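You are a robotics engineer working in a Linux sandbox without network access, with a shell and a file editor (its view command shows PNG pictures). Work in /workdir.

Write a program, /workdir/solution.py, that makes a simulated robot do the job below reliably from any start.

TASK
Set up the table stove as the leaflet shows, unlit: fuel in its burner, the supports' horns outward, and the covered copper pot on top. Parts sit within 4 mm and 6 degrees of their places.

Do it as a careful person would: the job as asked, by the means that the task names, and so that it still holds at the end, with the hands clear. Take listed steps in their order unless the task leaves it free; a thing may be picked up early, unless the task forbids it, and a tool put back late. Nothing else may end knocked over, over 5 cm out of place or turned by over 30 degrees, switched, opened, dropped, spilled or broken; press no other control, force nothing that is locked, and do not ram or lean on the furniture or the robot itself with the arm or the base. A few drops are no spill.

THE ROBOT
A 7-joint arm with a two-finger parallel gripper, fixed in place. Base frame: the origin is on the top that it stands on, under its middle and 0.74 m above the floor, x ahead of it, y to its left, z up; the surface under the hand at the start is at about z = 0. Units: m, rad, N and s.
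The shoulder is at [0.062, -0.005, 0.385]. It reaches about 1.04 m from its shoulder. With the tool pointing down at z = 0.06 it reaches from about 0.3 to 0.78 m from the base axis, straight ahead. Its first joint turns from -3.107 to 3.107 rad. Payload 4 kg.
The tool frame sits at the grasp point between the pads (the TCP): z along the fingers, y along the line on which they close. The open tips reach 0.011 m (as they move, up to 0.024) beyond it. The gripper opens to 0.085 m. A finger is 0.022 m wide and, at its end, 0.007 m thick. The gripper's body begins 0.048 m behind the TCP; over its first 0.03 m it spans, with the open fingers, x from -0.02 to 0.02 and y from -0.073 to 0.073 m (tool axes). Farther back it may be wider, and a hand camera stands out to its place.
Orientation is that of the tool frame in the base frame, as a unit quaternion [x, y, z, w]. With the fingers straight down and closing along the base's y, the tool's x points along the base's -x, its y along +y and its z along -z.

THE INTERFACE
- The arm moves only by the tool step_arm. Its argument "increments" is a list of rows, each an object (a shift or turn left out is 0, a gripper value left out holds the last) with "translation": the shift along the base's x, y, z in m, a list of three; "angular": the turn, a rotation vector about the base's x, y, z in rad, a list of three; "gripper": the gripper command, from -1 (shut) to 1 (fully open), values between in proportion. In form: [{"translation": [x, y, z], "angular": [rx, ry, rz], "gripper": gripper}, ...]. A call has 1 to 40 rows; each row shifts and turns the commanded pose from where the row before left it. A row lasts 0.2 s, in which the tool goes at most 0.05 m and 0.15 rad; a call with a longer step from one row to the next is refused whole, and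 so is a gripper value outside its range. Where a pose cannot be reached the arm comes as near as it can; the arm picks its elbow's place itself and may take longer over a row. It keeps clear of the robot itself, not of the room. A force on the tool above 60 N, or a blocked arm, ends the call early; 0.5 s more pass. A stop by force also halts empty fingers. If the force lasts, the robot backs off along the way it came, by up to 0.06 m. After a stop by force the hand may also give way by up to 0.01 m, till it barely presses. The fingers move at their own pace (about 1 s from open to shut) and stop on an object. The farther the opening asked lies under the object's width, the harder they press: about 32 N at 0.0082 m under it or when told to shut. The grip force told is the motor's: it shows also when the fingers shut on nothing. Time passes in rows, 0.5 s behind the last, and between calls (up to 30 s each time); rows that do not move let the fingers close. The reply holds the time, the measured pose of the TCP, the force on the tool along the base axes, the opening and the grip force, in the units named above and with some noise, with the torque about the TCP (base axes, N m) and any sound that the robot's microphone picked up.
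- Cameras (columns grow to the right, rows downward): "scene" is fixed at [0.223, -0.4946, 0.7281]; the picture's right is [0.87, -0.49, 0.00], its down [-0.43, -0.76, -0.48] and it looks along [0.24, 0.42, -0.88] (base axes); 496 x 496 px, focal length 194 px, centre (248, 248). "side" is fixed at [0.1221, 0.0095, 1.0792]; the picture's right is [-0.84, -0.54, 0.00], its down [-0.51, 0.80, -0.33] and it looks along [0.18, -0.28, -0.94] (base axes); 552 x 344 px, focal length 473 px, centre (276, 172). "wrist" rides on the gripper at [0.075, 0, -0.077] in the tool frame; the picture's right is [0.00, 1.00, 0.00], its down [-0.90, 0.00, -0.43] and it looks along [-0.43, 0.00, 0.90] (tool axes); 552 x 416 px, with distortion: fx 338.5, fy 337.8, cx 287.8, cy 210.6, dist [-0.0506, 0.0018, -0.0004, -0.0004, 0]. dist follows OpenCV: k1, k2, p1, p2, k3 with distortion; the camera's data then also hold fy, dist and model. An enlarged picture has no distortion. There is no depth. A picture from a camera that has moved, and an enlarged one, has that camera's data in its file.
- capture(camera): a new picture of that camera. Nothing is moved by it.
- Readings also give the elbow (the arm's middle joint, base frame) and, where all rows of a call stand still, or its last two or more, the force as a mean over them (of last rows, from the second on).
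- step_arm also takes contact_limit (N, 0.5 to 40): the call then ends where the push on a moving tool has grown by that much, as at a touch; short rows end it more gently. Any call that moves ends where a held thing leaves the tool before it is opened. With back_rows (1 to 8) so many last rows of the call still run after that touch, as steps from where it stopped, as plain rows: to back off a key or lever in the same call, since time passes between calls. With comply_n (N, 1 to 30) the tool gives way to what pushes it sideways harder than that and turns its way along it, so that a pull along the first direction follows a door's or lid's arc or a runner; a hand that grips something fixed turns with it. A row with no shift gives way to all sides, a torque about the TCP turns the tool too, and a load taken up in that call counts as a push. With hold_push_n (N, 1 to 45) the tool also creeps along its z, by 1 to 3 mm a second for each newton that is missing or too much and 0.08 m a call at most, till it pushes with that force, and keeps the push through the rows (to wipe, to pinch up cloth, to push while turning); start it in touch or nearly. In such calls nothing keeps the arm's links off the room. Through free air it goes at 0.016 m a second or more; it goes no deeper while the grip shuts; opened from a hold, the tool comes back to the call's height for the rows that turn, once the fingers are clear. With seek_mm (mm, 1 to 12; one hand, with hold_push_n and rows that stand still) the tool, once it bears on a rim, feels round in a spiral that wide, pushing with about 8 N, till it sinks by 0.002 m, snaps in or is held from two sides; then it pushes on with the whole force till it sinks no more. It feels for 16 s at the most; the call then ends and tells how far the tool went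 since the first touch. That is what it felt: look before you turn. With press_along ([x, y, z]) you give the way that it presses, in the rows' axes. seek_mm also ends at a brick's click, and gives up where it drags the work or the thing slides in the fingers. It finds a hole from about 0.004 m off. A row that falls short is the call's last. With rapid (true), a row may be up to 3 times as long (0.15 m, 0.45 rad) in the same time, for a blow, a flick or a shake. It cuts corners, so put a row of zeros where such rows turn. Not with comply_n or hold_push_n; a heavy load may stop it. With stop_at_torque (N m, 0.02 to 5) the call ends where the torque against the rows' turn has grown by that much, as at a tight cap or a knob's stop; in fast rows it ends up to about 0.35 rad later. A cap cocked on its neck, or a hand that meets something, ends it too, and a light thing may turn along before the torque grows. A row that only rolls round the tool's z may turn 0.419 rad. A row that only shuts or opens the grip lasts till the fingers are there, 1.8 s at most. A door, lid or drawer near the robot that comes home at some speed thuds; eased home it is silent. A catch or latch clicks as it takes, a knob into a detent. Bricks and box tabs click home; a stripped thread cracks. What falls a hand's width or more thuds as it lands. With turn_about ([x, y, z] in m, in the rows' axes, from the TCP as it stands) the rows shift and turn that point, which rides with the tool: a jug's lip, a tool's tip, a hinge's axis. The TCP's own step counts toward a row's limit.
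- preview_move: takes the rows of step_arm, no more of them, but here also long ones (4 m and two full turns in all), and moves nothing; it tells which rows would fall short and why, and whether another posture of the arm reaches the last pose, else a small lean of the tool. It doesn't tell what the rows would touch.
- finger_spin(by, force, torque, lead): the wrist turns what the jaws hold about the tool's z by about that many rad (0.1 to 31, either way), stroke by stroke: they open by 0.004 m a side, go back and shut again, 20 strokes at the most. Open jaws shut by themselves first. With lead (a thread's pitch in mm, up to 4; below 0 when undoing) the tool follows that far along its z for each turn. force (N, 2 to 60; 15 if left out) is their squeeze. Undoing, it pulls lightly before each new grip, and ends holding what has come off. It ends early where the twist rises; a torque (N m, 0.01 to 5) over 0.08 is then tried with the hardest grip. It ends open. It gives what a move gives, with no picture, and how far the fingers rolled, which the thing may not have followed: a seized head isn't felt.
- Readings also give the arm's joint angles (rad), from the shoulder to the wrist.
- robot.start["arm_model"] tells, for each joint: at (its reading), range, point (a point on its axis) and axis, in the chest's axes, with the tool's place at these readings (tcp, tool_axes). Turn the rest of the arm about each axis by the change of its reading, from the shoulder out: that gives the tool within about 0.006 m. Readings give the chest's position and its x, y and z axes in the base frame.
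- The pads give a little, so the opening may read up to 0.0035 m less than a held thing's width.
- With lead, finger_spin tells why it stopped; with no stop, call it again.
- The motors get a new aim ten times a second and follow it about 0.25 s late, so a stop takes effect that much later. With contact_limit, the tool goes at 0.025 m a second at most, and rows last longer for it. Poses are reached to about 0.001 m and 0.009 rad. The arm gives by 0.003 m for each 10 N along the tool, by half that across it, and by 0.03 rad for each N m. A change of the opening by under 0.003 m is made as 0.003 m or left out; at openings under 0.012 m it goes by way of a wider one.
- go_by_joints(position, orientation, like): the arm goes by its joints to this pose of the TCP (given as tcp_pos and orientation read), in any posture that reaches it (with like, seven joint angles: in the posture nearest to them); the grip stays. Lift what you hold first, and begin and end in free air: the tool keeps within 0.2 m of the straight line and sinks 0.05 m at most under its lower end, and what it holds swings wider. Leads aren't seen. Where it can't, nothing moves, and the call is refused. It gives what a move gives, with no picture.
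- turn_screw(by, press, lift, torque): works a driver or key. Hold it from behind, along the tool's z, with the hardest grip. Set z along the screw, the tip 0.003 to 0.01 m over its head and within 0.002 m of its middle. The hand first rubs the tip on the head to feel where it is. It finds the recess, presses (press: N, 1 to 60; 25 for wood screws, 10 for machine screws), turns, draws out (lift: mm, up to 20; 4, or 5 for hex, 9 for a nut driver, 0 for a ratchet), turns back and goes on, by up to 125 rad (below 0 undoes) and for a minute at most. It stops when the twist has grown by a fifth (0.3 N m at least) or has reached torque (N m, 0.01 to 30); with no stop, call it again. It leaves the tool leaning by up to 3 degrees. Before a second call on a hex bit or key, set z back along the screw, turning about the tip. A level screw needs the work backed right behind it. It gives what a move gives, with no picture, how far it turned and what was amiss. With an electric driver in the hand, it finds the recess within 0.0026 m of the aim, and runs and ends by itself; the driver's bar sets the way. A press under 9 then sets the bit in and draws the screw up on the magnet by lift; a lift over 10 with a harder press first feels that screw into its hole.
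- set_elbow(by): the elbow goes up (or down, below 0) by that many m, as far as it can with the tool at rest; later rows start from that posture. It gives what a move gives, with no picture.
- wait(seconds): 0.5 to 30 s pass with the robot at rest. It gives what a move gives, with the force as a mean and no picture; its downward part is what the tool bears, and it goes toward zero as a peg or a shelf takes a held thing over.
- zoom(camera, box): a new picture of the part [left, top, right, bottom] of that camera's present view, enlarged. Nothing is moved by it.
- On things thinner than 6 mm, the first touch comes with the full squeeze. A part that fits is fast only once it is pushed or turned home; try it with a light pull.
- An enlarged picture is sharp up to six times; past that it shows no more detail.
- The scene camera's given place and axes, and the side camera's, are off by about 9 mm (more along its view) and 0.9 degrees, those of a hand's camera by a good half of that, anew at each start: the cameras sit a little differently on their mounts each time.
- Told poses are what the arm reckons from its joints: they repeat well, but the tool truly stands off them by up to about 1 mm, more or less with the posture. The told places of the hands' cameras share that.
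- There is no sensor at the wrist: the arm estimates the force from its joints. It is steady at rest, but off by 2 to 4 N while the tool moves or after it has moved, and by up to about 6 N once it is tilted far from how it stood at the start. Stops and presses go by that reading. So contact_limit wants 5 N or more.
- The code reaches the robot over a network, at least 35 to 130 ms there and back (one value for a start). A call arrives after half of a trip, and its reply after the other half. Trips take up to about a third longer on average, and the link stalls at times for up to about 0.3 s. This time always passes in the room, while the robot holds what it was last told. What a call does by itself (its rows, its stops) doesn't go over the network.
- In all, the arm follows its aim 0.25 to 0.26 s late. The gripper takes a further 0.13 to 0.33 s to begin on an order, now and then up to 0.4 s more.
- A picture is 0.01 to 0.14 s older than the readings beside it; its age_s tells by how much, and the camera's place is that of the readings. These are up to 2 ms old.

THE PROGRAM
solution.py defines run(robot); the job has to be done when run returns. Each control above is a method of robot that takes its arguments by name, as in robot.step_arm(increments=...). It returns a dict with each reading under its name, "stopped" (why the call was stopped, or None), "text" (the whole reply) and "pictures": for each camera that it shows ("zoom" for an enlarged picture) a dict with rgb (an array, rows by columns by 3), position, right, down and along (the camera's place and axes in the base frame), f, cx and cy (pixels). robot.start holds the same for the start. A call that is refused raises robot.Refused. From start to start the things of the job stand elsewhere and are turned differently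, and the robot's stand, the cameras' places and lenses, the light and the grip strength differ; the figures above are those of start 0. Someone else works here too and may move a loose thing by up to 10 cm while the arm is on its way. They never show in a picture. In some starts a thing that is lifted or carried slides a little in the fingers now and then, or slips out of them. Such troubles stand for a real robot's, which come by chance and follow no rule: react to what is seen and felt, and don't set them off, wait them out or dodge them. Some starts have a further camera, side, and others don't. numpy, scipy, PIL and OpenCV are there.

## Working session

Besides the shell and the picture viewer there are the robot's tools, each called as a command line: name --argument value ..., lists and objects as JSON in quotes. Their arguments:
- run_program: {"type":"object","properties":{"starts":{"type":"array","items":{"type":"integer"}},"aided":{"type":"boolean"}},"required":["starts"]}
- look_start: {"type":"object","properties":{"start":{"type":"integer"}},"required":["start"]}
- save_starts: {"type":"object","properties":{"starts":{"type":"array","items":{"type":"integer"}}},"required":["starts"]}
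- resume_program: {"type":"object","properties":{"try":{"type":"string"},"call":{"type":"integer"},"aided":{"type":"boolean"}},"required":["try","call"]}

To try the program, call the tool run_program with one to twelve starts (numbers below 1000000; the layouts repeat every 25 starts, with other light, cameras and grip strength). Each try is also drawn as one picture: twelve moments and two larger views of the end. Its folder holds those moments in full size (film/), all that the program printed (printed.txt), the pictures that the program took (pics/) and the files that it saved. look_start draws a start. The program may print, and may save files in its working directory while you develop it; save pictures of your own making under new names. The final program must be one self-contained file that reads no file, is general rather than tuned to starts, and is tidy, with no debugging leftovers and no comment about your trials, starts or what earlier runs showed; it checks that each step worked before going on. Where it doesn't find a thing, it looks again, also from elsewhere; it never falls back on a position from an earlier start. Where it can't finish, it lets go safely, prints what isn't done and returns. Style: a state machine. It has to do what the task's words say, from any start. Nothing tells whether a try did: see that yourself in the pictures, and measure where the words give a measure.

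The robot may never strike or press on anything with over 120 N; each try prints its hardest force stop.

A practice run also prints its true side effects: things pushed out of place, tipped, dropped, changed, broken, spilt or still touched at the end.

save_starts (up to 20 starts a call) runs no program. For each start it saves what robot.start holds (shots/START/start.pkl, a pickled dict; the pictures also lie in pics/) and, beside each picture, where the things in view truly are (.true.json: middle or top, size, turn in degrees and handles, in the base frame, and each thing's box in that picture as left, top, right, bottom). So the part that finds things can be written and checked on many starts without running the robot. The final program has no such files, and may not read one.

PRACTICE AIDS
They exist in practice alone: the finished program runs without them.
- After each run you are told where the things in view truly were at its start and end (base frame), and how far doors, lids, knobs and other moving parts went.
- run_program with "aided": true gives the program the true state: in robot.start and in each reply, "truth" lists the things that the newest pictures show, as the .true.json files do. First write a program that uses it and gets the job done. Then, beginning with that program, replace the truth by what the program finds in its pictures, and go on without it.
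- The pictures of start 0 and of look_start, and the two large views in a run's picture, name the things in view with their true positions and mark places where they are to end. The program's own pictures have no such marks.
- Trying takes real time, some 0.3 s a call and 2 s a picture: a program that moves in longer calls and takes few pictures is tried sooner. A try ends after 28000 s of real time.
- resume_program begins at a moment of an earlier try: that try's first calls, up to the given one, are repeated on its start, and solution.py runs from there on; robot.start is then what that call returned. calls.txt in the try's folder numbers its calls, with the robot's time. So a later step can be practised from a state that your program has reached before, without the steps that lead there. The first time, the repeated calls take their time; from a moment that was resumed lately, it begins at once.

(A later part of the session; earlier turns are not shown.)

```bash
cd /workdir && ls && wc -l src/*.py && cat build.sh
```

```text
ba.py
build.sh
cal.pkl
cal2.npy
cam.py
col.pkl
common.py
devhead.py
devtail.py
dims.py
dv.py
hv.py
lg.py
m2.py
mont.py
notes.py
pics
pics.py
prof.out
prog.py
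replay.py
rp.py
runs
s1.log
s2.log
shots
snap.py
snap12.pkl
snaps
solution.py
src
start0
sup.pkl
t.py
t_hold.py
t_leaf.py
t_pot.py
v
  265 src/a_geometry.py
   62 src/b_parts.py
  135 src/c_hand.py
  390 src/d_vision.py
  141 src/e_plan.py
  424 src/f_job.py
 1417 total
#!/bin/bash
# build.sh [dev]: joins src/*.py into prog.py (for offline tests) and solution.py
cd /workdir; cat src/*.py > prog.py
if [ "$1" = dev ]; then cat prog.py devtail.py > solution.py; elif [ "$1" = final ]; then cp prog.py solution.py; fi
```

```bash
cd /workdir && cat src/a_geometry.py src/b_parts.py src/c_hand.py
```

```text
"""Sets up the table stove: fuel cup, fuel, flame spreader, supports, trivet ring, pot and lid.

Parts are found by fitting their known shapes to the wrist camera's pictures, on the table, in the
hand and in place. Lengths are in mm, angles in rad, and poses are 4 x 4 matrices in the base frame.
"""
import copy
import dataclasses
import functools
import itertools

import cv2
import numpy as np
from scipy.spatial.transform import Rotation

DEG = np.pi / 180


# ---------------------------------------------------------------- poses

def at(x=0.0, y=0.0, z=0.0):
    pose = np.eye(4)
    pose[:3, 3] = x, y, z
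    return pose


def turn(x=0.0, y=0.0, z=0.0):
    pose = np.eye(4)
    pose[:3, :3] = cv2.Rodrigues(np.array([x, y, z], float))[0]
    return pose


def offset(six):
    return at(*six[:3]) @ turn(*six[3:])


def inverse(pose):
    back = np.eye(4)
    back[:3, :3] = pose[:3, :3].T
    back[:3, 3] = -pose[:3, 3] @ pose[:3, :3]
    return back


def apply(pose, points):
    return points @ pose[:3, :3].T + pose[:3, 3]


def rotation_of(pose):
    return Rotation.from_matrix(pose[:3, :3]).as_rotvec()


def heading(pose):
    return np.arctan2(pose[1, 0], pose[0, 0])


def turned_like(pose, model):
    """The pose, turned by quarter turns about its z to face as nearly as it can like the model."""
    return pose @ turn(z=np.round((heading(model) - heading(pose)) / (np.pi / 2)) * np.pi / 2)


def length(vectors):
    return np.linalg.norm(vectors, axis=-1)


def unit(vectors):
    return vectors / np.maximum(length(vectors), 1e-9)[..., None]


def wrap(angle):
    return (angle + np.pi) % (2 * np.pi) - np.pi


def alike(a, b, distance, angle):
    return length(a[:3, 3] - b[:3, 3]) < distance and length(rotation_of(a @ inverse(b))) < angle


def between(a, b):
    return np.arccos(np.clip(a @ b, -1, 1))


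# ---------------------------------------------------------------- shapes

def segment(a, b, step):
    """Points along a straight edge, each with the piece of the edge that it stands for."""
    a, b = np.asarray(a, float), np.asarray(b, float)
    count = max(int(length(b - a) / step), 1)
    points = a + np.outer((np.arange(count) + 1) / (count + 1), b - a)
    return np.hstack([points, np.tile((b - a) / (count + 1), (count, 1))])


def circle(radius, z, step):
    angle = np.linspace(0, 2 * np.pi, max(int(2 * np.pi * radius / step), 8), endpoint=False)
    cos, sin, zero = np.cos(angle), np.sin(angle), 0 * angle
    arc = 2 * np.pi * radius / len(angle)
    return np.stack([radius * cos, radius * sin, z + zero, -arc * sin, arc * cos, zero], 1)


def carry_edges(pose, edges):
    return np.hstack([apply(pose, edges[:, :3]), edges[:, 3:] @ pose[:3, :3].T])


class Solid:
    """A body of one material, made from a flat outline."""

    def __init__(self, material, outline):
        self.material = material
        self.outline = np.array(outline, float)
        self.low, self.high = self.outline.min(0) - 4, self.outline.max(0) + 4
        self.cell = max(0.2, (self.high - self.low).max() / 500)
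        grid = np.stack(np.meshgrid(*(np.arange(a, b + self.cell, self.cell)
                                      for a, b in zip(self.low, self.high)), indexing='ij'), -1)
        nearest, inside = np.inf, False
        for a, b in self.sides():
            along = np.clip((grid - a) @ (b - a) / ((b - a) @ (b - a)), 0, 1)
            if self.is_face(a, b):
                nearest = np.minimum(nearest, length(grid - a - along[..., None] * (b - a)))
            if a[1] != b[1]:
                crossing = a[0] + (grid[..., 1] - a[1]) * (b[0] - a[0]) / (b[1] - a[1])
                inside = inside ^ (((a[1] > grid[..., 1]) != (b[1] > grid[..., 1])) & (grid[..., 0] < crossing))
        self.field = np.where(inside, -nearest, nearest)

    def sides(self):
        return zip(self.outline, np.roll(self.outline, -1, 0))

    def is_face(self, a, b):
        return True

    def flat_distance(self, u, v):
        near_u, near_v = np.clip(u, self.low[0], self.high[0]), np.clip(v, self.low[1], self.high[1])
        inner = self.field[((near_u - self.low[0]) / self.cell + 0.5).astype(int),
                           ((near_v - self.low[1]) / self.cell + 0.5).astype(int)]
        return inner + np.hypot(u - near_u, v - near_v)


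class Turned(Solid):
    """An outline (radius, z), anticlockwise, turned round z.

    Of its corners, the `rims` show as edges from any side, the `soft` ones only against what lies behind them.
    """

    def __init__(self, material, outline, rims=(), soft=()):
        super().__init__(material, outline)
        self.rims, self.soft = rims, soft

    def is_face(self, a, b):
        return a[0] > 0 or b[0] > 0

    def distance(self, points):
        return self.flat_distance(np.maximum(np.hypot(points[..., 0], points[..., 1]), 0.2), points[..., 2])

    def skin(self, step):
        return np.vstack([circle(r, z, step)[:, :3] for a, b in self.sides() if self.is_face(a, b)
                          for r, z in segment(a, b, step)[:, :2]])

    def corners(self, step):
        return np.vstack([circle(r, z, step)[:, :3] for r, z in self.outline if r > 0])

    def edges(self, eye, step):
        found = [circle(*self.outline[k], step) for k in self.rims]
        for k in self.soft:
            rim, (radius, z) = circle(*self.outline[k], step), self.outline[k]
            sight = np.stack([z - eye[2] + 0 * rim[:, 0], rim[:, :2] @ eye[:2] / radius - radius], 1)
            found.append(rim[(sight @ np.diff(self.outline[k - 1:k + 2], axis=0).T).prod(1) < 0])
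        for a, b in self.sides():
            if b[1] - a[1] > 5:
                grazing = (a[0] + (b[0] - a[0]) / (b[1] - a[1]) * (eye[2] - a[1])) / (np.hypot(*eye[:2]) + 1e-6)
                for side in (-1, 1) if abs(grazing) < 0.95 else ():
                    swing = turn(z=np.arctan2(eye[1], eye[0]) + side * np.arccos(grazing))
                    found.append(segment(*apply(swing, np.array([[a[0], 0, a[1]], [b[0], 0, b[1]]])), step))
        return np.vstack(found or [np.zeros((0, 6))])


class Slab(Solid):
    """An outline (x, z) drawn out along y, between the two ends."""

    def __init__(self, material, outline, ends):
        super().__init__(material, outline)
        self.ends = ends

    def distance(self, points):
        flat = self.flat_distance(points[..., 0], points[..., 2])
        across = np.maximum(self.ends[0] - points[..., 1], points[..., 1] - self.ends[1])
        return np.hypot(np.maximum(flat, 0), np.maximum(across, 0)) + np.minimum(np.maximum(flat, across), 0)

    def skin(self, step):
        rim = np.vstack([segment(a, b, step)[:, :2] for a, b in self.sides()])
        face = np.array(list(itertools.product(*(segment([a], [b], step)[:, 0]
                                                 for a, b in zip(self.outline.min(0), self.outline.max(0))))))
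        face = face[self.flat_distance(*face.T) < -1]
        return np.vstack([np.insert(rim, 1, y, 1) for y in segment(self.ends[:1], self.ends[1:], step)[:, 0]]
                         + [np.insert(face, 1, y, 1) for y in self.ends])

    def corners(self, step):
        return np.vstack([self.edges(None, step)[:, :3]] + [np.insert(self.outline, 1, y, 1) for y in self.ends])

    def edges(self, eye, step):
        found = []
        for a, b in self.sides():
            found.append(segment(*(np.insert(a, 1, y) for y in self.ends), step))
            found += [segment(np.insert(a, 1, y), np.insert(b, 1, y), step) for y in self.ends]
        return np.vstack(found)


def box(material, x, y, z):
    return Slab(material, [(x[0], z[0]), (x[1], z[0]), (x[1], z[1]), (x[0], z[1])], y)


class Moved:
    """A solid at another pose."""

    def __init__(self, solid, pose):
        self.solid, self.pose, self.back, self.material = solid, pose, inverse(pose), solid.material

    def distance(self, points):
        return self.solid.distance(apply(self.back, points))

    def skin(self, step):
        return apply(self.pose, self.solid.skin(step))

    def corners(self, step):
        return apply(self.pose, self.solid.corners(step))

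    def edges(self, eye, step):
        return carry_edges(self.pose, self.solid.edges(apply(self.back, eye), step))


class Shape:
    """Solids that make up one thing, and the corners of the holes in its top. Its origin is under its middle.

    It looks the same again after a turn by `period` about its z; a round shape has the period 0.
    """

    def __init__(self, name, period, solids, holes=()):
        self.name, self.period, self.solids, self.holes = name, period, solids, holes
        self.material = solids[0].material
        self.corners = np.vstack([solid.corners(6) for solid in solids])
        self.outline = self.corners[::max(len(self.corners) // 60, 1)]
        self.height = self.corners[:, 2].max()
        self.radius = length(self.corners[:, :2]).max()
        self.middle = np.array([0, 0, self.height / 2])
        self.reach = length(self.corners - self.middle).max()
        self.skins = [(solid.material, solid.skin(self.reach / 8)) for solid in solids]

    def plus(self, other, pose):
        return Shape(self.name, 2 * np.pi, self.solids + [Moved(solid, pose) for solid in other.solids], self.holes)

    def distance(self, points):
        return np.min([solid.distance(points) for solid in self.solids], 0)

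    def edges(self, eye, step):
        return np.vstack([solid.edges(eye, step) for solid in self.solids]
                         + [segment(hole[k - 1], hole[k], step) for hole in self.holes for k in range(4)])


class Thing:
    """A shape and where it is."""

    def __init__(self, shape, pose):
        self.shape, self.pose = shape, pose

    @property
    def middle(self):
        return apply(self.pose, self.shape.middle)

    def distance(self, points):
        return self.shape.distance(apply(inverse(self.pose), points))


# ---------------------------------------------------------------- the kit

PLATE_TOP, RACK_TOP = 33.8, 22.0
RACK_SLOTS = [at(1, y, 6.5) for y in (-63, -21, 21, 63)]
STOVE_SLOTS = [turn(z=k * np.pi / 2) @ at(66, 0, 18.3) for k in range(4)]


def openings(slots):
    return [apply(slot, np.array([(-13, -5, 15.5), (11, -5, 15.5), (11, 5, 15.5), (-13, 5, 15.5)])) for slot in slots]


def pot_handles():
    half = [(99.2, -17.3), (71, -20), (71, -25), (100.2, -22.3), (104.2, -18.3)]
    wire = Slab('brass', half + [(x, -y) for x, y in reversed(half)], (-0.5, 0.5))
    return [Moved(wire, at(z=45.3) @ turn(z=side) @ turn(x=np.pi / 2)) for side in (0, np.pi)]


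BASE = Shape('stove base', np.pi / 2, [
    box('iron', (-83.5, 83.5), (-83.5, 83.5), (11.6, PLATE_TOP)),
    box('walnut', (-95, 95), (-95, 95), (1.3, 11.6)),
    Turned('iron', [(27.4, PLATE_TOP), (31, PLATE_TOP), (31, 39.6), (27.4, 39.6)], (2, 3))], openings(STOVE_SLOTS))
CUP = Shape('fuel cup', 0, [
    Turned('steel', [(0, 0), (25, 0), (25, 24), (22, 24), (22, 9.3), (0, 9.3)], (1, 2, 3))])
BLOCK = Shape('fuel block', 0, [
    Turned('pink', [(0, 0), (17.3, 0), (18.3, 1), (18.3, 25.3), (17.2, 27), (0, 27)], (2, 3))])
SPREADER = Shape('flame spreader', 0, [
    Turned('brass', [(32, 0), (35, 0), (35, 36), (16.1, 43.3), (7.4, 43.3), (7.4, 52), (0, 52), (0, 41), (16, 41),
                     (32, 34)], (1, 2, 3, 5))])
SUPPORT = Shape('pot support', 2 * np.pi, [
    Slab('iron', [(-11.65, 0), (9.65, 0), (9.65, 16.9), (15.8, 16.9), (15.6, 88), (9.7, 88), (5.7, 83), (5.7, 78),
                  (-15.5, 78), (-14.6, 16.9), (-11.65, 16.9)], (-3.55, 3.55))])
RING = Shape('trivet ring', 0, [
    Turned('steel', [(54, 0), (69.9, 0), (69.9, 11.6), (67.95, 14), (55.2, 14), (54, 12.8)], (2, 3, 4))])
POT = Shape('copper pot', np.pi, [
    Turned('copper', [(0, 0), (52, 0), (52, 9), (61, 9), (66.5, 14), (74.4, 56), (70.7, 56), (62.8, 17), (48.2, 11.6),
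                      (46.3, 3.8), (0, 3.8)], (5, 6, 7, 8, 9)),
    *pot_handles()])
LID = Shape('wooden pot lid', 0, [
    Turned('beech', [(0, 0), (67, 0), (67, 6.3), (75.2, 6.3), (75.2, 13.6), (0, 13.6)], soft=(3, 4)),
    Turned('walnut', [(0, 13.6), (11, 13.6), (14.7, 21.9), (14.7, 31.8), (13.5, 34), (0, 34)], (4,), soft=(2, 3))])
LEAFLET = Shape('leaflet', 2 * np.pi, [Slab('paper', [(-96.5, 0), (96, 0), (55, 265)], (-210, 210))])
RACK = Shape('support holder', np.pi, [box('beech', (-30, 30), (-85, 85), (0.7, RACK_TOP))], openings(RACK_SLOTS))
STAND = Shape('robot stand', 2 * np.pi, [
    box('iron', (-90, 122), (-150, 216), (67, 102)), Turned('iron', [(0, 0), (122, 0), (122, 67), (0, 67)])])
POST = Shape('post', 0, [Turned('iron', [(0, 0), (45, 0), (45, 600), (0, 600)])])
WALL = Shape('wall', 2 * np.pi, [box('paper', (95, 400), (-1500, 1500), (0, 1200))])


def rack_with(slots):
    shape = RACK
    for slot in slots:
        shape = shape.plus(SUPPORT, slot)
    return shape


def rests(shape, ground):
    """The poses in which a part may come to rest on level ground."""
    turns = {SUPPORT: (90, -90), CUP: (0, 90, 180), BLOCK: (0, 90), SPREADER: (0, 90)}.get(shape, (0,))
    tipped = [turn(x=angle * DEG) for angle in turns]
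    return [at(z=ground - apply(pose, shape.corners)[:, 2].min()) @ pose for pose in tipped]


# ---------------------------------------------------------------- the arm and its hand

OPEN = 85.0
SHOULDER_POINT, UPPER_ARM, FOREARM, WRIST_TO_TOOL = np.array([60.0, 0, 385]), 420.8, 314.3, 309.5
JOINT_LOW = np.array([-2.6, 0.03, -1.5, 0.3, -2.0, 0.2, -2.9])
JOINT_HIGH = np.array([1.6, 2.1, 1.5, 2.5, 2.0, 2.0, 2.9])
HAND_BOXES = np.array([[(-38, -38, -98), (38, 38, -70)], [(-55, -25, -115), (-30, 25, -70)],
                       [(40, -23, -115), (104, 23, -70)], [(30, -48, -165), (86, 48, -118)]])


def tip_reach(width):
    """How far the finger tips stand beyond the tool's point at this opening."""
    return -32.6 + np.sqrt(57.1 ** 2 - (width / 2 - 5.6) ** 2)


def finger_boxes(width):
    """The finger on the +y side as boxes (low corner, high corner) in the tool frame."""
    pad, tip = width / 2, tip_reach(width)
    return np.array([[(-11, pad, tip - 37.5), (11, pad + 7, tip)],
                     [(-8, pad + 7, tip - 40), (8, pad + 13, tip - 6)],
                     [(-19.5, pad, tip - 60), (19.5, pad + 33, tip - 43)],
                     [(-19.5, 0, -98), (19.5, 63 + 10 * width / OPEN, -48)]])


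def finger_distance(points, width):
    mirrored = np.stack([points[..., 0], np.abs(points[..., 1]), points[..., 2]], -1)
    return np.min([np.maximum(low - mirrored, mirrored - high).max(-1) for low, high in finger_boxes(width)], 0)


def box_points(low, high, step):
    axes = [np.linspace(a, b, int((b - a) / step) + 2) for a, b in zip(low, high)]
    points = np.array(list(itertools.product(*axes)))
    return points[((points == low) | (points == high)).any(1)]


@functools.lru_cache(maxsize=None)
def hand_points(width):
    """Points on the hand's and the wrist's surface in the tool frame, at an opening in whole mm."""
    finger = np.vstack([box_points(low, high, step) for (low, high), step in zip(finger_boxes(width), (6, 9, 14, 20))])
    body = [box_points(low, high, 22) for low, high in HAND_BOXES]
    wrist = [circle(48, -z, 25)[:, :3] for z in range(95, 360, 33)]
    return np.vstack([finger, finger * [1, -1, 1], *body, *wrist])


def facing(yaw, tilt=0.0):
    """The tool pointing down with its camera toward `yaw`; a tilt swings the fingers toward the camera's side."""
    return turn(z=yaw) @ turn(y=-tilt) @ turn(x=np.pi)


def azimuth(point):
    return np.arctan2(point[1] - SHOULDER_POINT[1], point[0] - SHOULDER_POINT[0])


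def around_arm(radius, angle):
    return np.array([SHOULDER_POINT[0] + radius * np.cos(angle), SHOULDER_POINT[1] + radius * np.sin(angle), 0])


def tool_pose(joints):
    elbow = at(*SHOULDER_POINT) @ turn(z=joints[0]) @ turn(y=joints[1]) @ turn(z=-joints[2]) @ at(z=UPPER_ARM)
    wrist = elbow @ turn(y=joints[3]) @ at(z=FOREARM) @ turn(z=-joints[4]) @ turn(y=joints[5])
    return wrist @ turn(z=np.pi - joints[6]) @ at(z=WRIST_TO_TOOL)


def postures(pose):
    """Joint angles that give the tool this pose, those with the elbow highest first."""
    span = pose[:3, 3] - WRIST_TO_TOOL * pose[:3, 2] - SHOULDER_POINT
    far, line = length(span), unit(span)
    bend = np.arccos(np.clip((far ** 2 - UPPER_ARM ** 2 - FOREARM ** 2) / (2 * UPPER_ARM * FOREARM), -1, 1))
    if not JOINT_LOW[3] <= bend <= JOINT_HIGH[3]:
        return
    rise = np.arccos((far ** 2 + UPPER_ARM ** 2 - FOREARM ** 2) / (2 * far * UPPER_ARM))
    up = unit(np.array([0, 0, 1]) - line * line[2])
    side = np.cross(line, up)
    for swivel in (0, 0.2, -0.2, 0.45, -0.45):
        upper = line * np.cos(rise) + np.sin(rise) * (up * np.cos(swivel) + side * np.sin(swivel))
        first, second = np.arctan2(upper[1], upper[0]), np.arccos(upper[2])
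        axes = turn(z=first) @ turn(y=second)
        fore = (span - UPPER_ARM * upper) @ axes[:3, :3]
        third = -np.arctan2(fore[1], fore[0])
        rest = (axes @ turn(z=-third) @ turn(y=bend)).T @ pose
        fifth, sixth = -np.arctan2(rest[1, 2], rest[0, 2]), np.arccos(np.clip(rest[2, 2], -1, 1))
        seventh = wrap(np.pi - heading((turn(z=-fifth) @ turn(y=sixth)).T @ rest))
        joints = np.array([first, second, third, bend, fifth, sixth, seventh])
        if (JOINT_LOW <= joints).all() and (joints <= JOINT_HIGH).all():
            yield joints


def posture(pose):
    return next(postures(pose), None)


class Trouble(Exception):
    """Something didn't go as planned."""


class Arm:
    """The robot's controls in mm and poses, with its latest readings."""

    def __init__(self, robot):
        self.robot = robot
        self.note(robot.start)

    def note(self, reply):
        self.pose = at(*np.multiply(reply['tcp_pos'], 1000)) @ turn(*Rotation.from_quat(reply['orientation']).as_rotvec())
        self.joints = np.array(reply['joint angles'])
        self.width, self.squeeze = 1000 * reply['width'], reply['gripper_force']
        self.stopped = reply.get('stopped')

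    def swing(self, goal):
        """Goes to a pose by the joints."""
        for joints in postures(goal):
            try:
                self.note(self.robot.go_by_joints(position=(goal[:3, 3] / 1000).tolist(), like=joints.tolist(),
                                                  orientation=Rotation.from_matrix(goal[:3, :3]).as_quat().tolist()))
            except self.robot.Refused:
                continue
            if self.stopped:
                raise Trouble(self.stopped)
            return
        raise Trouble('the arm finds no way there')

    def slide(self, goal, pace=15.0, **feeling):
        """Goes straight to a pose, by at most `pace` in a row."""
        shift, swing = goal[:3, 3] - self.pose[:3, 3], rotation_of(goal @ inverse(self.pose))
        count = min(int(max(length(shift) / pace, length(swing) / 0.06)) + 1, 40)
        row = {'translation': (shift / count / 1000).tolist(), 'angular': (swing / count).tolist()}
        self.note(self.robot.step_arm(increments=[row] * count, **feeling))

    def grip(self, width):
        self.note(self.robot.step_arm(increments=[{'gripper': float(np.clip(2 * width / OPEN - 1, -1, 1))}]))

    def picture(self, camera):
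        return self.robot.capture(camera=camera)['pictures'][camera]
```

```bash
cd /workdir && cat src/d_vision.py
```

```text
# ---------------------------------------------------------------- pictures

# Each material's shades as (middle, spread) of log(red / green), log(blue / green) and log(green), less the table's.
SHADES = {
    'table': [((0.0, 0.0, -0.1), (0.06, 0.07, 0.9))],
    'paper': [((0.14, 0.08, 0.2), (0.07, 0.09, 0.7))],
    'steel': [((0.14, 0.11, 0.1), (0.09, 0.11, 1.2)), ((0.06, 0.17, 0.1), (0.07, 0.1, 1.1))],
    'iron': [((0.17, 0.04, -0.8), (0.07, 0.09, 0.6)), ((0.24, -0.14, -1.35), (0.15, 0.17, 0.45))],
    'pink': [((0.57, 0.22, -0.3), (0.2, 0.15, 1.2))],
    'brass': [((0.33, -1.0, -0.4), (0.2, 0.6, 1.4))],
    'copper': [((0.59, -0.29, -0.5), (0.13, 0.15, 1.1)), ((0.85, -0.55, -1.3), (0.33, 0.35, 0.9))],
    'beech': [((0.40, -0.23, -0.4), (0.09, 0.14, 0.8))],
    'walnut': [((0.41, -0.05, -0.85), (0.16, 0.16, 0.55))],
}
TABLE_GREEN = (-0.13, -0.15, 4.8)
RAY_STEPS = np.concatenate([np.arange(1, 40, 1.5), 40 * 1.05 ** np.arange(44)])


def shades_of(rgb):
    logs = np.log(rgb + 4)
    return np.stack([logs[..., 0] - logs[..., 1], logs[..., 2] - logs[..., 1], logs[..., 1]], -1)


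def table_shade(rgb, known):
    """The shade of the table top: the picture's commonest green like the known one, or under any colour cast."""
    expected, leeway = (np.float32(TABLE_GREEN), 0.12) if known is None else (known, 0.03)
    shades = shades_of(cv2.blur(rgb, (5, 5)))[::5, ::5].reshape(-1, 3)
    casts = np.array(list(itertools.product(np.linspace(-2, 2, 13), np.linspace(-2, 2, 7))))
    tints = expected[:2] + casts @ [(leeway, -leeway), (0.025, 0.025)]
    near = (length(shades[:, :2] - tints[:, None]) < 0.05) & (shades[:, 2] > expected[2] - 1)
    best = near[np.argmax(near.sum(1) * np.exp(-0.5 * length(casts) ** 2))]
    return np.median(shades[best], 0) if best.mean() > 0.08 else expected


class View:
    """One picture, with the camera's pose and, for the hand's camera, the fingers' place at that time."""

    def __init__(self, picture, table=None, mount=np.eye(4), tool=None, width=OPEN):
        self.rgb = cv2.GaussianBlur(picture['rgb'].astype(np.float32), (0, 0), 0.7)
        self.size = np.array(self.rgb.shape[1::-1])
        self.focal = np.array([picture['f'], picture.get('fy', picture['f'])])
        self.centre = np.array([picture['cx'], picture['cy']]) - 0.5
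        self.bend = picture.get('dist', np.zeros(5))
        axes = np.stack([picture[name] for name in ('right', 'down', 'along')], 1)
        self.told = at(*np.multiply(picture['position'], 1000)) @ turn(*Rotation.from_matrix(axes).as_rotvec())
        self.pose, self.tool, self.width = self.told @ mount, tool, width
        self.table = table_shade(self.rgb, table)
        self.grain = max(float(np.median(length(self.rgb[:, 1:] - self.rgb[:, :-1]))), 1.1)
        self.heed = np.ones(self.rgb.shape[:2], np.float32)
        self.maps = {}

    @property
    def eye(self):
        return self.pose[:3, 3]

    def pixels(self, points, pose=None):
        seen = apply(inverse(self.pose if pose is None else pose), points)
        depth = np.maximum(seen[..., 2], 1)
        x, y = np.clip(seen[..., 0] / depth, -1.6, 1.6), np.clip(seen[..., 1] / depth, -1.6, 1.6)
        k1, k2, p1, p2, _ = self.bend
        square = x * x + y * y
        gain = 1 + square * (k1 + k2 * square) + 2 * (p2 * x + p1 * y)
        return np.stack([x * gain + p2 * square, y * gain + p1 * square], -1) * self.focal + self.centre

    def frames(self, pixels):
        return ((pixels >= 3) & (pixels < self.size - 4)).all(-1)

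    def pixel_size(self, point):
        return length(point - self.eye) / self.focal[0]

    def shows(self, points, things):
        """Which points lie in the picture, hidden neither by these things nor by the fingers."""
        shown = self.frames(self.pixels(points))
        start = points[shown]
        way, far = unit(self.eye - start), length(self.eye - start)
        free = np.ones(len(start), bool)
        for thing in things:
            foot = np.clip(((thing.middle - start) * way).sum(1), 0, far)
            near = np.flatnonzero(free & (length(start + foot[:, None] * way - thing.middle) < thing.shape.reach + 2))
            steps = RAY_STEPS[RAY_STEPS < foot[near].max(initial=0) + thing.shape.reach]
            steps = np.minimum(steps, far[near, None] - 40)
            gaps = thing.distance(start[near, None] + way[near, None] * steps[..., None])
            free[near] = (gaps > np.minimum(0.04 * steps, 1.5) - 0.35).all(1)
        if self.tool is not None:
            steps = np.minimum(np.arange(45, 140, 3), far[:, None])
            rays = apply(inverse(self.tool), self.eye - way[:, None] * steps[..., None])
            free &= finger_distance(rays, self.width).min(1, initial=np.inf) > 1.5
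        shown[shown] = free
        return shown

    def muting(self, things, *covers):
        """A copy of the view that pays no heed to the edges and holes of these things, where the covers leave them bare."""
        view = copy.copy(self)
        view.heed, view.maps = self.heed.copy(), {key: image for key, image in self.maps.items() if key in SHADES}
        for thing in things:
            points, normals, _ = self.edge_points(thing, [*covers, *(other for other in things if other is not thing)])
            reach = normals[:, ::-1] * [1, -1] * 3 * max(1, thing.shape.radius / 60)
            lines = np.stack([self.pixels(points) - reach, self.pixels(points) + reach], 1)
            cv2.polylines(view.heed, lines.round().astype(np.int32), False, 0, 4)
            for hole in thing.shape.holes:
                cv2.fillConvexPoly(view.heed, self.pixels(apply(thing.pose, hole)).round().astype(np.int32), 0)
        return view

    def sample(self, image, pixels):
        pixels = pixels.astype(np.float32)
        if not pixels.size:
            return np.zeros(pixels.shape[:-1] + image.shape[2:])
        return cv2.remap(image, pixels[..., 0], pixels[..., 1], cv2.INTER_LINEAR, borderMode=cv2.BORDER_REPLICATE)

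    def likeness(self, material):
        """How much each pixel looks like the material, from 0 to 1."""
        if material not in self.maps:
            shades = shades_of(cv2.GaussianBlur(self.rgb, (0, 0), 0.8)) - self.table
            apart = np.min([(((shades - np.float32(middle)) / np.float32(spread)) ** 2).sum(-1)
                            for middle, spread in SHADES[material]], 0)
            self.maps[material] = 1 / (1 + np.minimum(apart, 100) ** 3)
        return self.maps[material]

    def edginess(self, slack):
        """How clear an edge lies within `slack` pixels of each pixel, for eight directions laid side by side."""
        if slack not in self.maps:
            across, down = (cv2.Sobel(self.rgb, -1, dx, dy, scale=1 / 8) for dx, dy in ((1, 0), (0, 1)))
            slopes = np.array([length(across * np.float32(np.cos(a)) + down * np.float32(np.sin(a)))
                               for a in np.arange(8) * np.pi / 8])
            clear = np.maximum(slopes - 1.5 * np.roll(slopes, 4, 0), 0) / (slopes + 2 * self.grain) * self.heed
            spread = np.ones((slack + 1, slack + 1), np.uint8)
            self.maps[slack] = np.hstack([cv2.GaussianBlur(cv2.dilate(layer, spread), (0, 0), slack / 2) for layer in clear])
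        return self.maps[slack]

    def edge_points(self, thing, others):
        """Visible points on a thing's edges: their places, their normals in the picture and their weights."""
        step = 5 * max(1, thing.shape.radius / 60) * self.pixel_size(thing.middle)
        edges = carry_edges(thing.pose, thing.shape.edges(apply(inverse(thing.pose), self.eye), step))
        edges = edges[self.shows(edges[:, :3], [thing, *others])]
        along = self.pixels(edges[:, :3] + edges[:, 3:] / 2) - self.pixels(edges[:, :3] - edges[:, 3:] / 2)
        return edges[:, :3], unit(along)[:, ::-1] * [1, -1], np.minimum(length(along) / 5, 1)

    def edge_scores(self, points, normals, weights, slack):
        """For each of several placings of a thing's edge points, how much of an edge lies near them."""
        layer = np.round(np.arctan2(normals[:, 1], normals[:, 0]) / (np.pi / 8)) % 8
        pixels = self.pixels(points)
        edges = self.sample(self.edginess(slack), pixels + layer[:, None] * [self.size[0], 0]) * self.frames(pixels)
        return edges @ weights / (weights.sum() + 3)

    def match(self, points, normals, window):
        """For each edge point the likeliest edge in the picture along its normal: how far off, and how surely one."""
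        steps = np.arange(-window - 1, window + 1.01, 0.5)
        line = self.pixels(points)[:, None] + steps[:, None] * normals[:, None]
        along = (normals[:, ::-1] * [1, -1])[:, None]
        profile = sum(self.sample(self.rgb, line + k * along) for k in (-2, -1, 0, 1, 2)) / 5
        slope = length(profile[:, 2:] - profile[:, :-2])
        before, here, after, steps = slope[:, :-2], slope[:, 1:-1], slope[:, 2:], steps[2:-2]
        peaks = (here > before) & (here >= after) & (self.sample(self.heed, line[:, 2:-2]) > 0.5)
        appeal = np.sqrt(here) * np.exp(-0.5 * (steps / (0.6 * window)) ** 2) * peaks
        best = np.arange(len(points)), appeal.argmax(1)
        fraction = (before[best] - after[best]) / np.minimum(before[best] - 2 * here[best] + after[best], -1e-6)
        sureness = np.clip(here[best] / self.grain / 2 - 0.5, 0, 1) * (appeal[best] > 0)
        return steps[best[1]] + 0.25 * np.clip(fraction, -1, 1), sureness

    def correspondences(self, thing, others, window):
        points, normals, weights = self.edge_points(thing, others)
        away, sureness = self.match(points, normals, window)
        return points, normals, self.pixels(points) + away[:, None] * normals, weights * sureness

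    def patches(self, thing, others):
        """Visible points on a thing's faces, by material, and on the ground close round it."""
        groups = [(material, apply(thing.pose, skin)) for material, skin in thing.shape.skins]
        groups = [(material, points[thing.distance(points + 2 * unit(self.eye - points)) > 1]) for material, points in groups]
        corners = apply(thing.pose, thing.shape.outline)
        ground = corners + unit((corners - thing.middle) * [1, 1, 0]) * max(5, thing.shape.reach / 8)
        ground[:, 2] = corners[:, 2].min() + 0.5
        groups.append((None, ground))
        shown = self.shows(np.vstack([points for _, points in groups]), [thing, *others])
        shown = np.split(shown, np.cumsum([len(points) for _, points in groups]))
        return [(material, points[mask]) for (material, points), mask in zip(groups, shown)]

    def colour_match(self, thing, others, shifts=np.zeros((1, 3))):
        """For each shift of the thing: how far its faces have their colour, and how far the ground round it has, too."""
        *faces, (_, ground) = self.patches(thing, others)
        inside = np.hstack([self.sample(self.likeness(material), self.pixels(points + shifts[:, None]))
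                            for material, points in faces])
        outside = self.sample(self.likeness(thing.shape.material), self.pixels(ground + shifts[:, None]))
        return inside.sum(1) / (inside.shape[1] + 3), outside.sum(1) / (outside.shape[1] + 3)

    def edge_match(self, thing, others):
        """The share of a thing's visible edges that the picture has."""
        points, normals, weights = self.edge_points(thing, others)
        away, sureness = self.match(points, normals, 2.5)
        return (weights * sureness / (1 + (away / 1.2) ** 4)).sum() / (weights.sum() + 3)

    def share_in_sight(self, thing, others):
        corners = apply(thing.pose, thing.shape.outline)
        return self.shows(corners + [0, 0, 1], others).mean()


# ---------------------------------------------------------------- fitting shapes to pictures

def robust_solve(misses, weights, start, spread, scale):
    """The parameters, in units of their expected `spread` about zero, that make the misses (pixels) small."""
    spread, scaled = np.asarray(spread, float), np.array(start, float)
    free = np.flatnonzero(spread)
    for _ in range(4):
        miss = misses(scaled * spread)
        slopes = np.stack([(misses((scaled + 1e-3 * np.eye(len(spread))[k]) * spread) - miss) / 1e-3 for k in free], 1)
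        trust = weights / (1 + (miss / scale) ** 2) ** 2 / (4 * scale ** 2)
        scaled[free] -= np.linalg.solve(slopes.T @ (slopes * trust[:, None]) + np.eye(len(free)),
                                        slopes.T @ (miss * trust) + scaled[free])
    return scaled


def fit(views, thing, others, pivot, spread, windows=(6, 4, 2.5, 2)):
    """Moves a thing, in the axes of `pivot` and by about `spread`, till its edges lie on those in the views."""
    own, scaled = inverse(pivot) @ thing.pose, np.zeros(6)
    for window in windows:
        found = [view.correspondences(thing, others, window) for view in views]
        local = [apply(own @ inverse(thing.pose), points) for points, *_ in found]

        def misses(six):
            moved = pivot @ offset(six)
            return np.concatenate([((view.pixels(apply(moved, points)) - goals) * normals).sum(1)
                                   for view, points, (_, normals, goals, _) in zip(views, local, found)])

        scaled = robust_solve(misses, np.concatenate([f[3] for f in found]), scaled, spread, window / 3)
        thing.pose = pivot @ offset(scaled * spread) @ own
    return thing


def calibrate(views, base, others, mount):
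    """Refines the camera's mount and the base's place together, from views of the base from several sides."""
    spread = np.array([5, 5, 15, 0.01, 0.01, 0.01, 10, 10, 0, 0, 0, 0.1])
    first, scaled = base.pose, np.zeros(12)
    for window in (3, 2.5, 2, 2):
        found = [view.correspondences(base, others, window) for view in views]
        local = [apply(inverse(base.pose), points) for points, *_ in found]

        def misses(both):
            camera, place = mount @ offset(both[:6]), first @ offset(both[6:])
            return np.concatenate([((view.pixels(apply(place, points), view.told @ camera) - goals) * normals).sum(1)
                                   for view, points, (_, normals, goals, _) in zip(views, local, found)])

        for scale in (8, 3, window / 3):
            scaled = robust_solve(misses, np.concatenate([f[3] for f in found]), scaled, spread, scale)
        base.pose = first @ offset((scaled * spread)[6:])
        for view in views:
            view.pose = view.told @ mount @ offset((scaled * spread)[:6])
    return mount @ offset((scaled * spread)[:6])


def square_grid(half, step):
    steps = np.arange(-int(half / step), int(half / step) + 1) * step
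    return np.stack(np.broadcast_arrays(steps[:, None], steps, 0.0), -1)


def candidates(view, thing, centre, reach, count):
    """The spots within reach of the centre where a patch of the thing's colour and size lies, best first."""
    shape, cell = thing.shape, max(thing.shape.reach / 12, 3)
    faces = apply(thing.pose, shape.skins[0][1]) - thing.middle * [1, 1, 0]
    faces = faces[thing.distance(faces + thing.middle * [1, 1, 0] + [0, 0, 2]) > 1]
    radii = length(square_grid(1.25 * shape.reach + 2 * cell, cell))
    inner = np.histogram(length(faces[:, :2]), np.arange(0, radii.max() + 2 * cell, cell))[0]
    inner = cv2.blur((inner / (np.arange(len(inner)) + 0.5))[(radii / cell).astype(int)], (2, 2))
    outer = 1.0 * ((inner < 0.05 * inner.max()) & (radii < 1.25 * length(faces[:, :2]).max() + 2 * cell))
    spots = square_grid(reach + shape.reach, cell) + [*centre[:2], faces[:, 2].mean()]
    pixels = view.pixels(spots)
    colour = np.where(view.frames(pixels), view.sample(view.likeness(shape.material), pixels), 0.2)
    appeal = cv2.filter2D(colour, -1, inner / inner.sum() - outer / outer.sum())
    appeal[length(spots[..., :2] - centre[:2]) > reach] = 0
    found = []
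    while len(found) < count and appeal.max() > 0.15:
        found.append(spots[np.unravel_index(appeal.argmax(), appeal.shape)] * [1, 1, 0])
        appeal[length(spots[..., :2] - found[-1][:2]) < 0.7 * shape.reach] = 0
    return found


def guesses(view, thing, others, spot, leeway, count):
    """The likeliest turns and places of a thing that rests as it does now, within `leeway` of the spot."""
    shape = thing.shape
    step = max(shape.reach / 12, 1.5 * view.pixel_size(spot))
    shifts = square_grid(leeway, step).reshape(-1, 3)
    slack = 2 if step < 3 * view.pixel_size(spot) else 4
    period = shape.period if abs(thing.pose[2, 2]) > 0.99 else 2 * np.pi
    turns = np.arange(0, period + 1e-6, 1.5 * step / shape.reach)
    found = []
    for angle in turns:
        trial = Thing(shape, at(*spot) @ turn(z=angle) @ at(*-thing.middle[:2]) @ thing.pose)
        points, normals, weights = view.edge_points(trial, others)
        inside, outside = view.colour_match(trial, others, shifts)
        scores = view.edge_scores(points + shifts[:, None], normals, weights, slack) + inside - outside
        found.append((scores.max(), angle, at(*shifts[scores.argmax()]) @ trial.pose))
    best = []
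    for _, angle, pose in sorted(found, key=lambda entry: -entry[0]):
        if len(best) < count and all(abs(wrap((angle - other) * 2 * np.pi / period)) > 1 for other, _ in best):
            best.append((angle, pose))
    return [pose for _, pose in best]


def slipped_poses(view, thing, others, grip, sags):
    """The likeliest poses of a thing that may have slid down and swung between the pads, whose axes `grip` gives."""
    points, normals, weights = view.edge_points(thing, others)
    points, normals, weights = (values[::len(points) // 90 + 1] for values in (points, normals, weights))
    shifts = np.array(list(itertools.product([0], (-1, 0, 1), np.arange(-6, 19, 1.0))))
    found = []
    for swing, sag in itertools.product(np.arange(-33, 34, 1.5) * DEG, sags):
        turned = turn(sag, swing) @ inverse(grip)
        scores = view.edge_scores(apply(grip, apply(turned, points) + shifts[:, None]), normals, weights, 4)
        found += [(scores[k], grip @ at(*shifts[k]) @ turned @ thing.pose) for k in np.argsort(-scores)[:4]]
    best = []
    for _, pose in sorted(found, key=lambda entry: -entry[0]):
        if len(best) < 8 and not any(alike(pose, other, 2, 2.5 * DEG) for other in best):
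            best.append(pose)
    return best


def fit_held(view, part, others, pads, by_wall):
    """Corrects the pose of a part between the pads. It counts as slid or swung only where the picture plainly says so."""
    grip = pads @ turn(y=np.arctan2(-pads[2, 0], -pads[2, 2]))
    seating = np.array([0, 0.8, 0, 0.02, 0, 0.02])

    def refined(pose, spread):
        thing = fit([view], Thing(part.shape, pose), others, grip, spread, (5, 3, 2))
        return view.edge_match(thing, others), thing.pose

    kept, pose = refined(part.pose, seating)
    trials = [pose]
    if kept < 0.8:
        trials += slipped_poses(view, Thing(part.shape, pose), others, grip, np.arange(-3, 4, 1.5) * DEG if by_wall else [0])
    slid, moved = max((refined(trial, seating + [0, 0, 1, 0, 0.03, 0]) for trial in trials), key=lambda entry: entry[0])
    part.pose = moved if slid > kept + 0.1 else pose
    fit_held.log = kept, slid, moved
    return max(kept, slid)


def settle(view, thing, others, leeway=6.0):
    """Slides and turns a resting thing onto its edges in the view. Tells how well it then matches, from 0 to 1."""
    widest = np.clip(leeway / view.pixel_size(thing.middle), 3, 14)
    turning = 0 if thing.shape.period == 0 and abs(thing.pose[2, 2]) > 0.99 else leeway / thing.shape.reach
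    fit([view], thing, others, at(*thing.middle), [leeway, leeway, 0, 0, 0, turning], np.geomspace(widest, 2, 4))
    return agreement(view, thing, others)


def agreement(view, thing, others):
    inside, _ = view.colour_match(thing, others)
    return view.edge_match(thing, others) * min(1.5 * inside[0], 1)


def detect(view, shape, rests, others, centre, reach):
    """Looks for a shape in one of its resting poses. Gives the best match: how good it is, and the thing."""
    best = 0, None
    for rest in rests:
        for spot in candidates(view, Thing(shape, rest), centre, reach, 3):
            for pose in guesses(view, Thing(shape, rest), others, spot, 0.4 * shape.reach, 2):
                thing = Thing(shape, pose)
                quality = settle(view, thing, others, max(shape.reach / 12, 3))
                quality *= min(view.share_in_sight(thing, others) / 0.6, 1)
                if quality > best[0]:
                    best = quality, thing
            if best[0] > 0.7:
                break
    return best


def detect_leaflet(views, base):
    """The leaflet's board near the base: paper all over its face, and none before it or beside it."""
    foot, top = np.insert(LEAFLET.solids[0].outline[[0, 2]], 1, 0, 1)
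    face = [foot + (top - foot) * up + (0, y, 0) for up in (0.03, 0.2, 0.45, 0.7, 0.97) for y in np.linspace(-202, 202, 7)]
    around = [foot + (-10, y, 0) for y in np.linspace(-200, 200, 14)]
    around += [foot + (top - foot) * up + (0, y, 0) for up in np.linspace(0, 0.9, 7) for y in (-220, 220)]
    points = np.array(face + around)
    worth = np.repeat([(1, -2), (-1, 0.1)], [len(face), len(around)], 0)

    def best_of(origin, turns, shifts, blur):
        images = [cv2.blur(np.dstack([view.likeness('paper'), view.likeness('table')]), (blur, blur)) for view in views]
        found = []
        for angle in turns:
            axes, scores = origin @ turn(z=angle), 0
            for view, image in zip(views, images):
                pixels = view.pixels(apply(axes, points + shifts[:, None]))
                scores = scores + ((view.sample(image, pixels) * worth).sum(-1) * view.frames(pixels)).sum(-1)
            scores = np.where(apply(axes, shifts) @ axes[:3, 0] > 400, scores, 0)
            found.append((scores.max(), axes @ at(*shifts[scores.argmax()])))
        return max(found, key=lambda entry: entry[0])

    behind = square_grid(200, 15).reshape(-1, 3) * [1, 2, 0] + [360, 0, 0]
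    _, pose = best_of(base.pose, np.arange(0, 360, 5) * DEG, behind, 15)
    _, pose = best_of(pose, np.arange(-8, 9, 2) * DEG, square_grid(40, 4).reshape(-1, 3) * [1, 3, 0], 7)
    score, pose = best_of(pose, np.arange(-2, 3) * DEG, square_grid(12, 3).reshape(-1, 3), 5)
    detect_leaflet.score = score
    return Thing(LEAFLET, pose) if score > 10 else None
```

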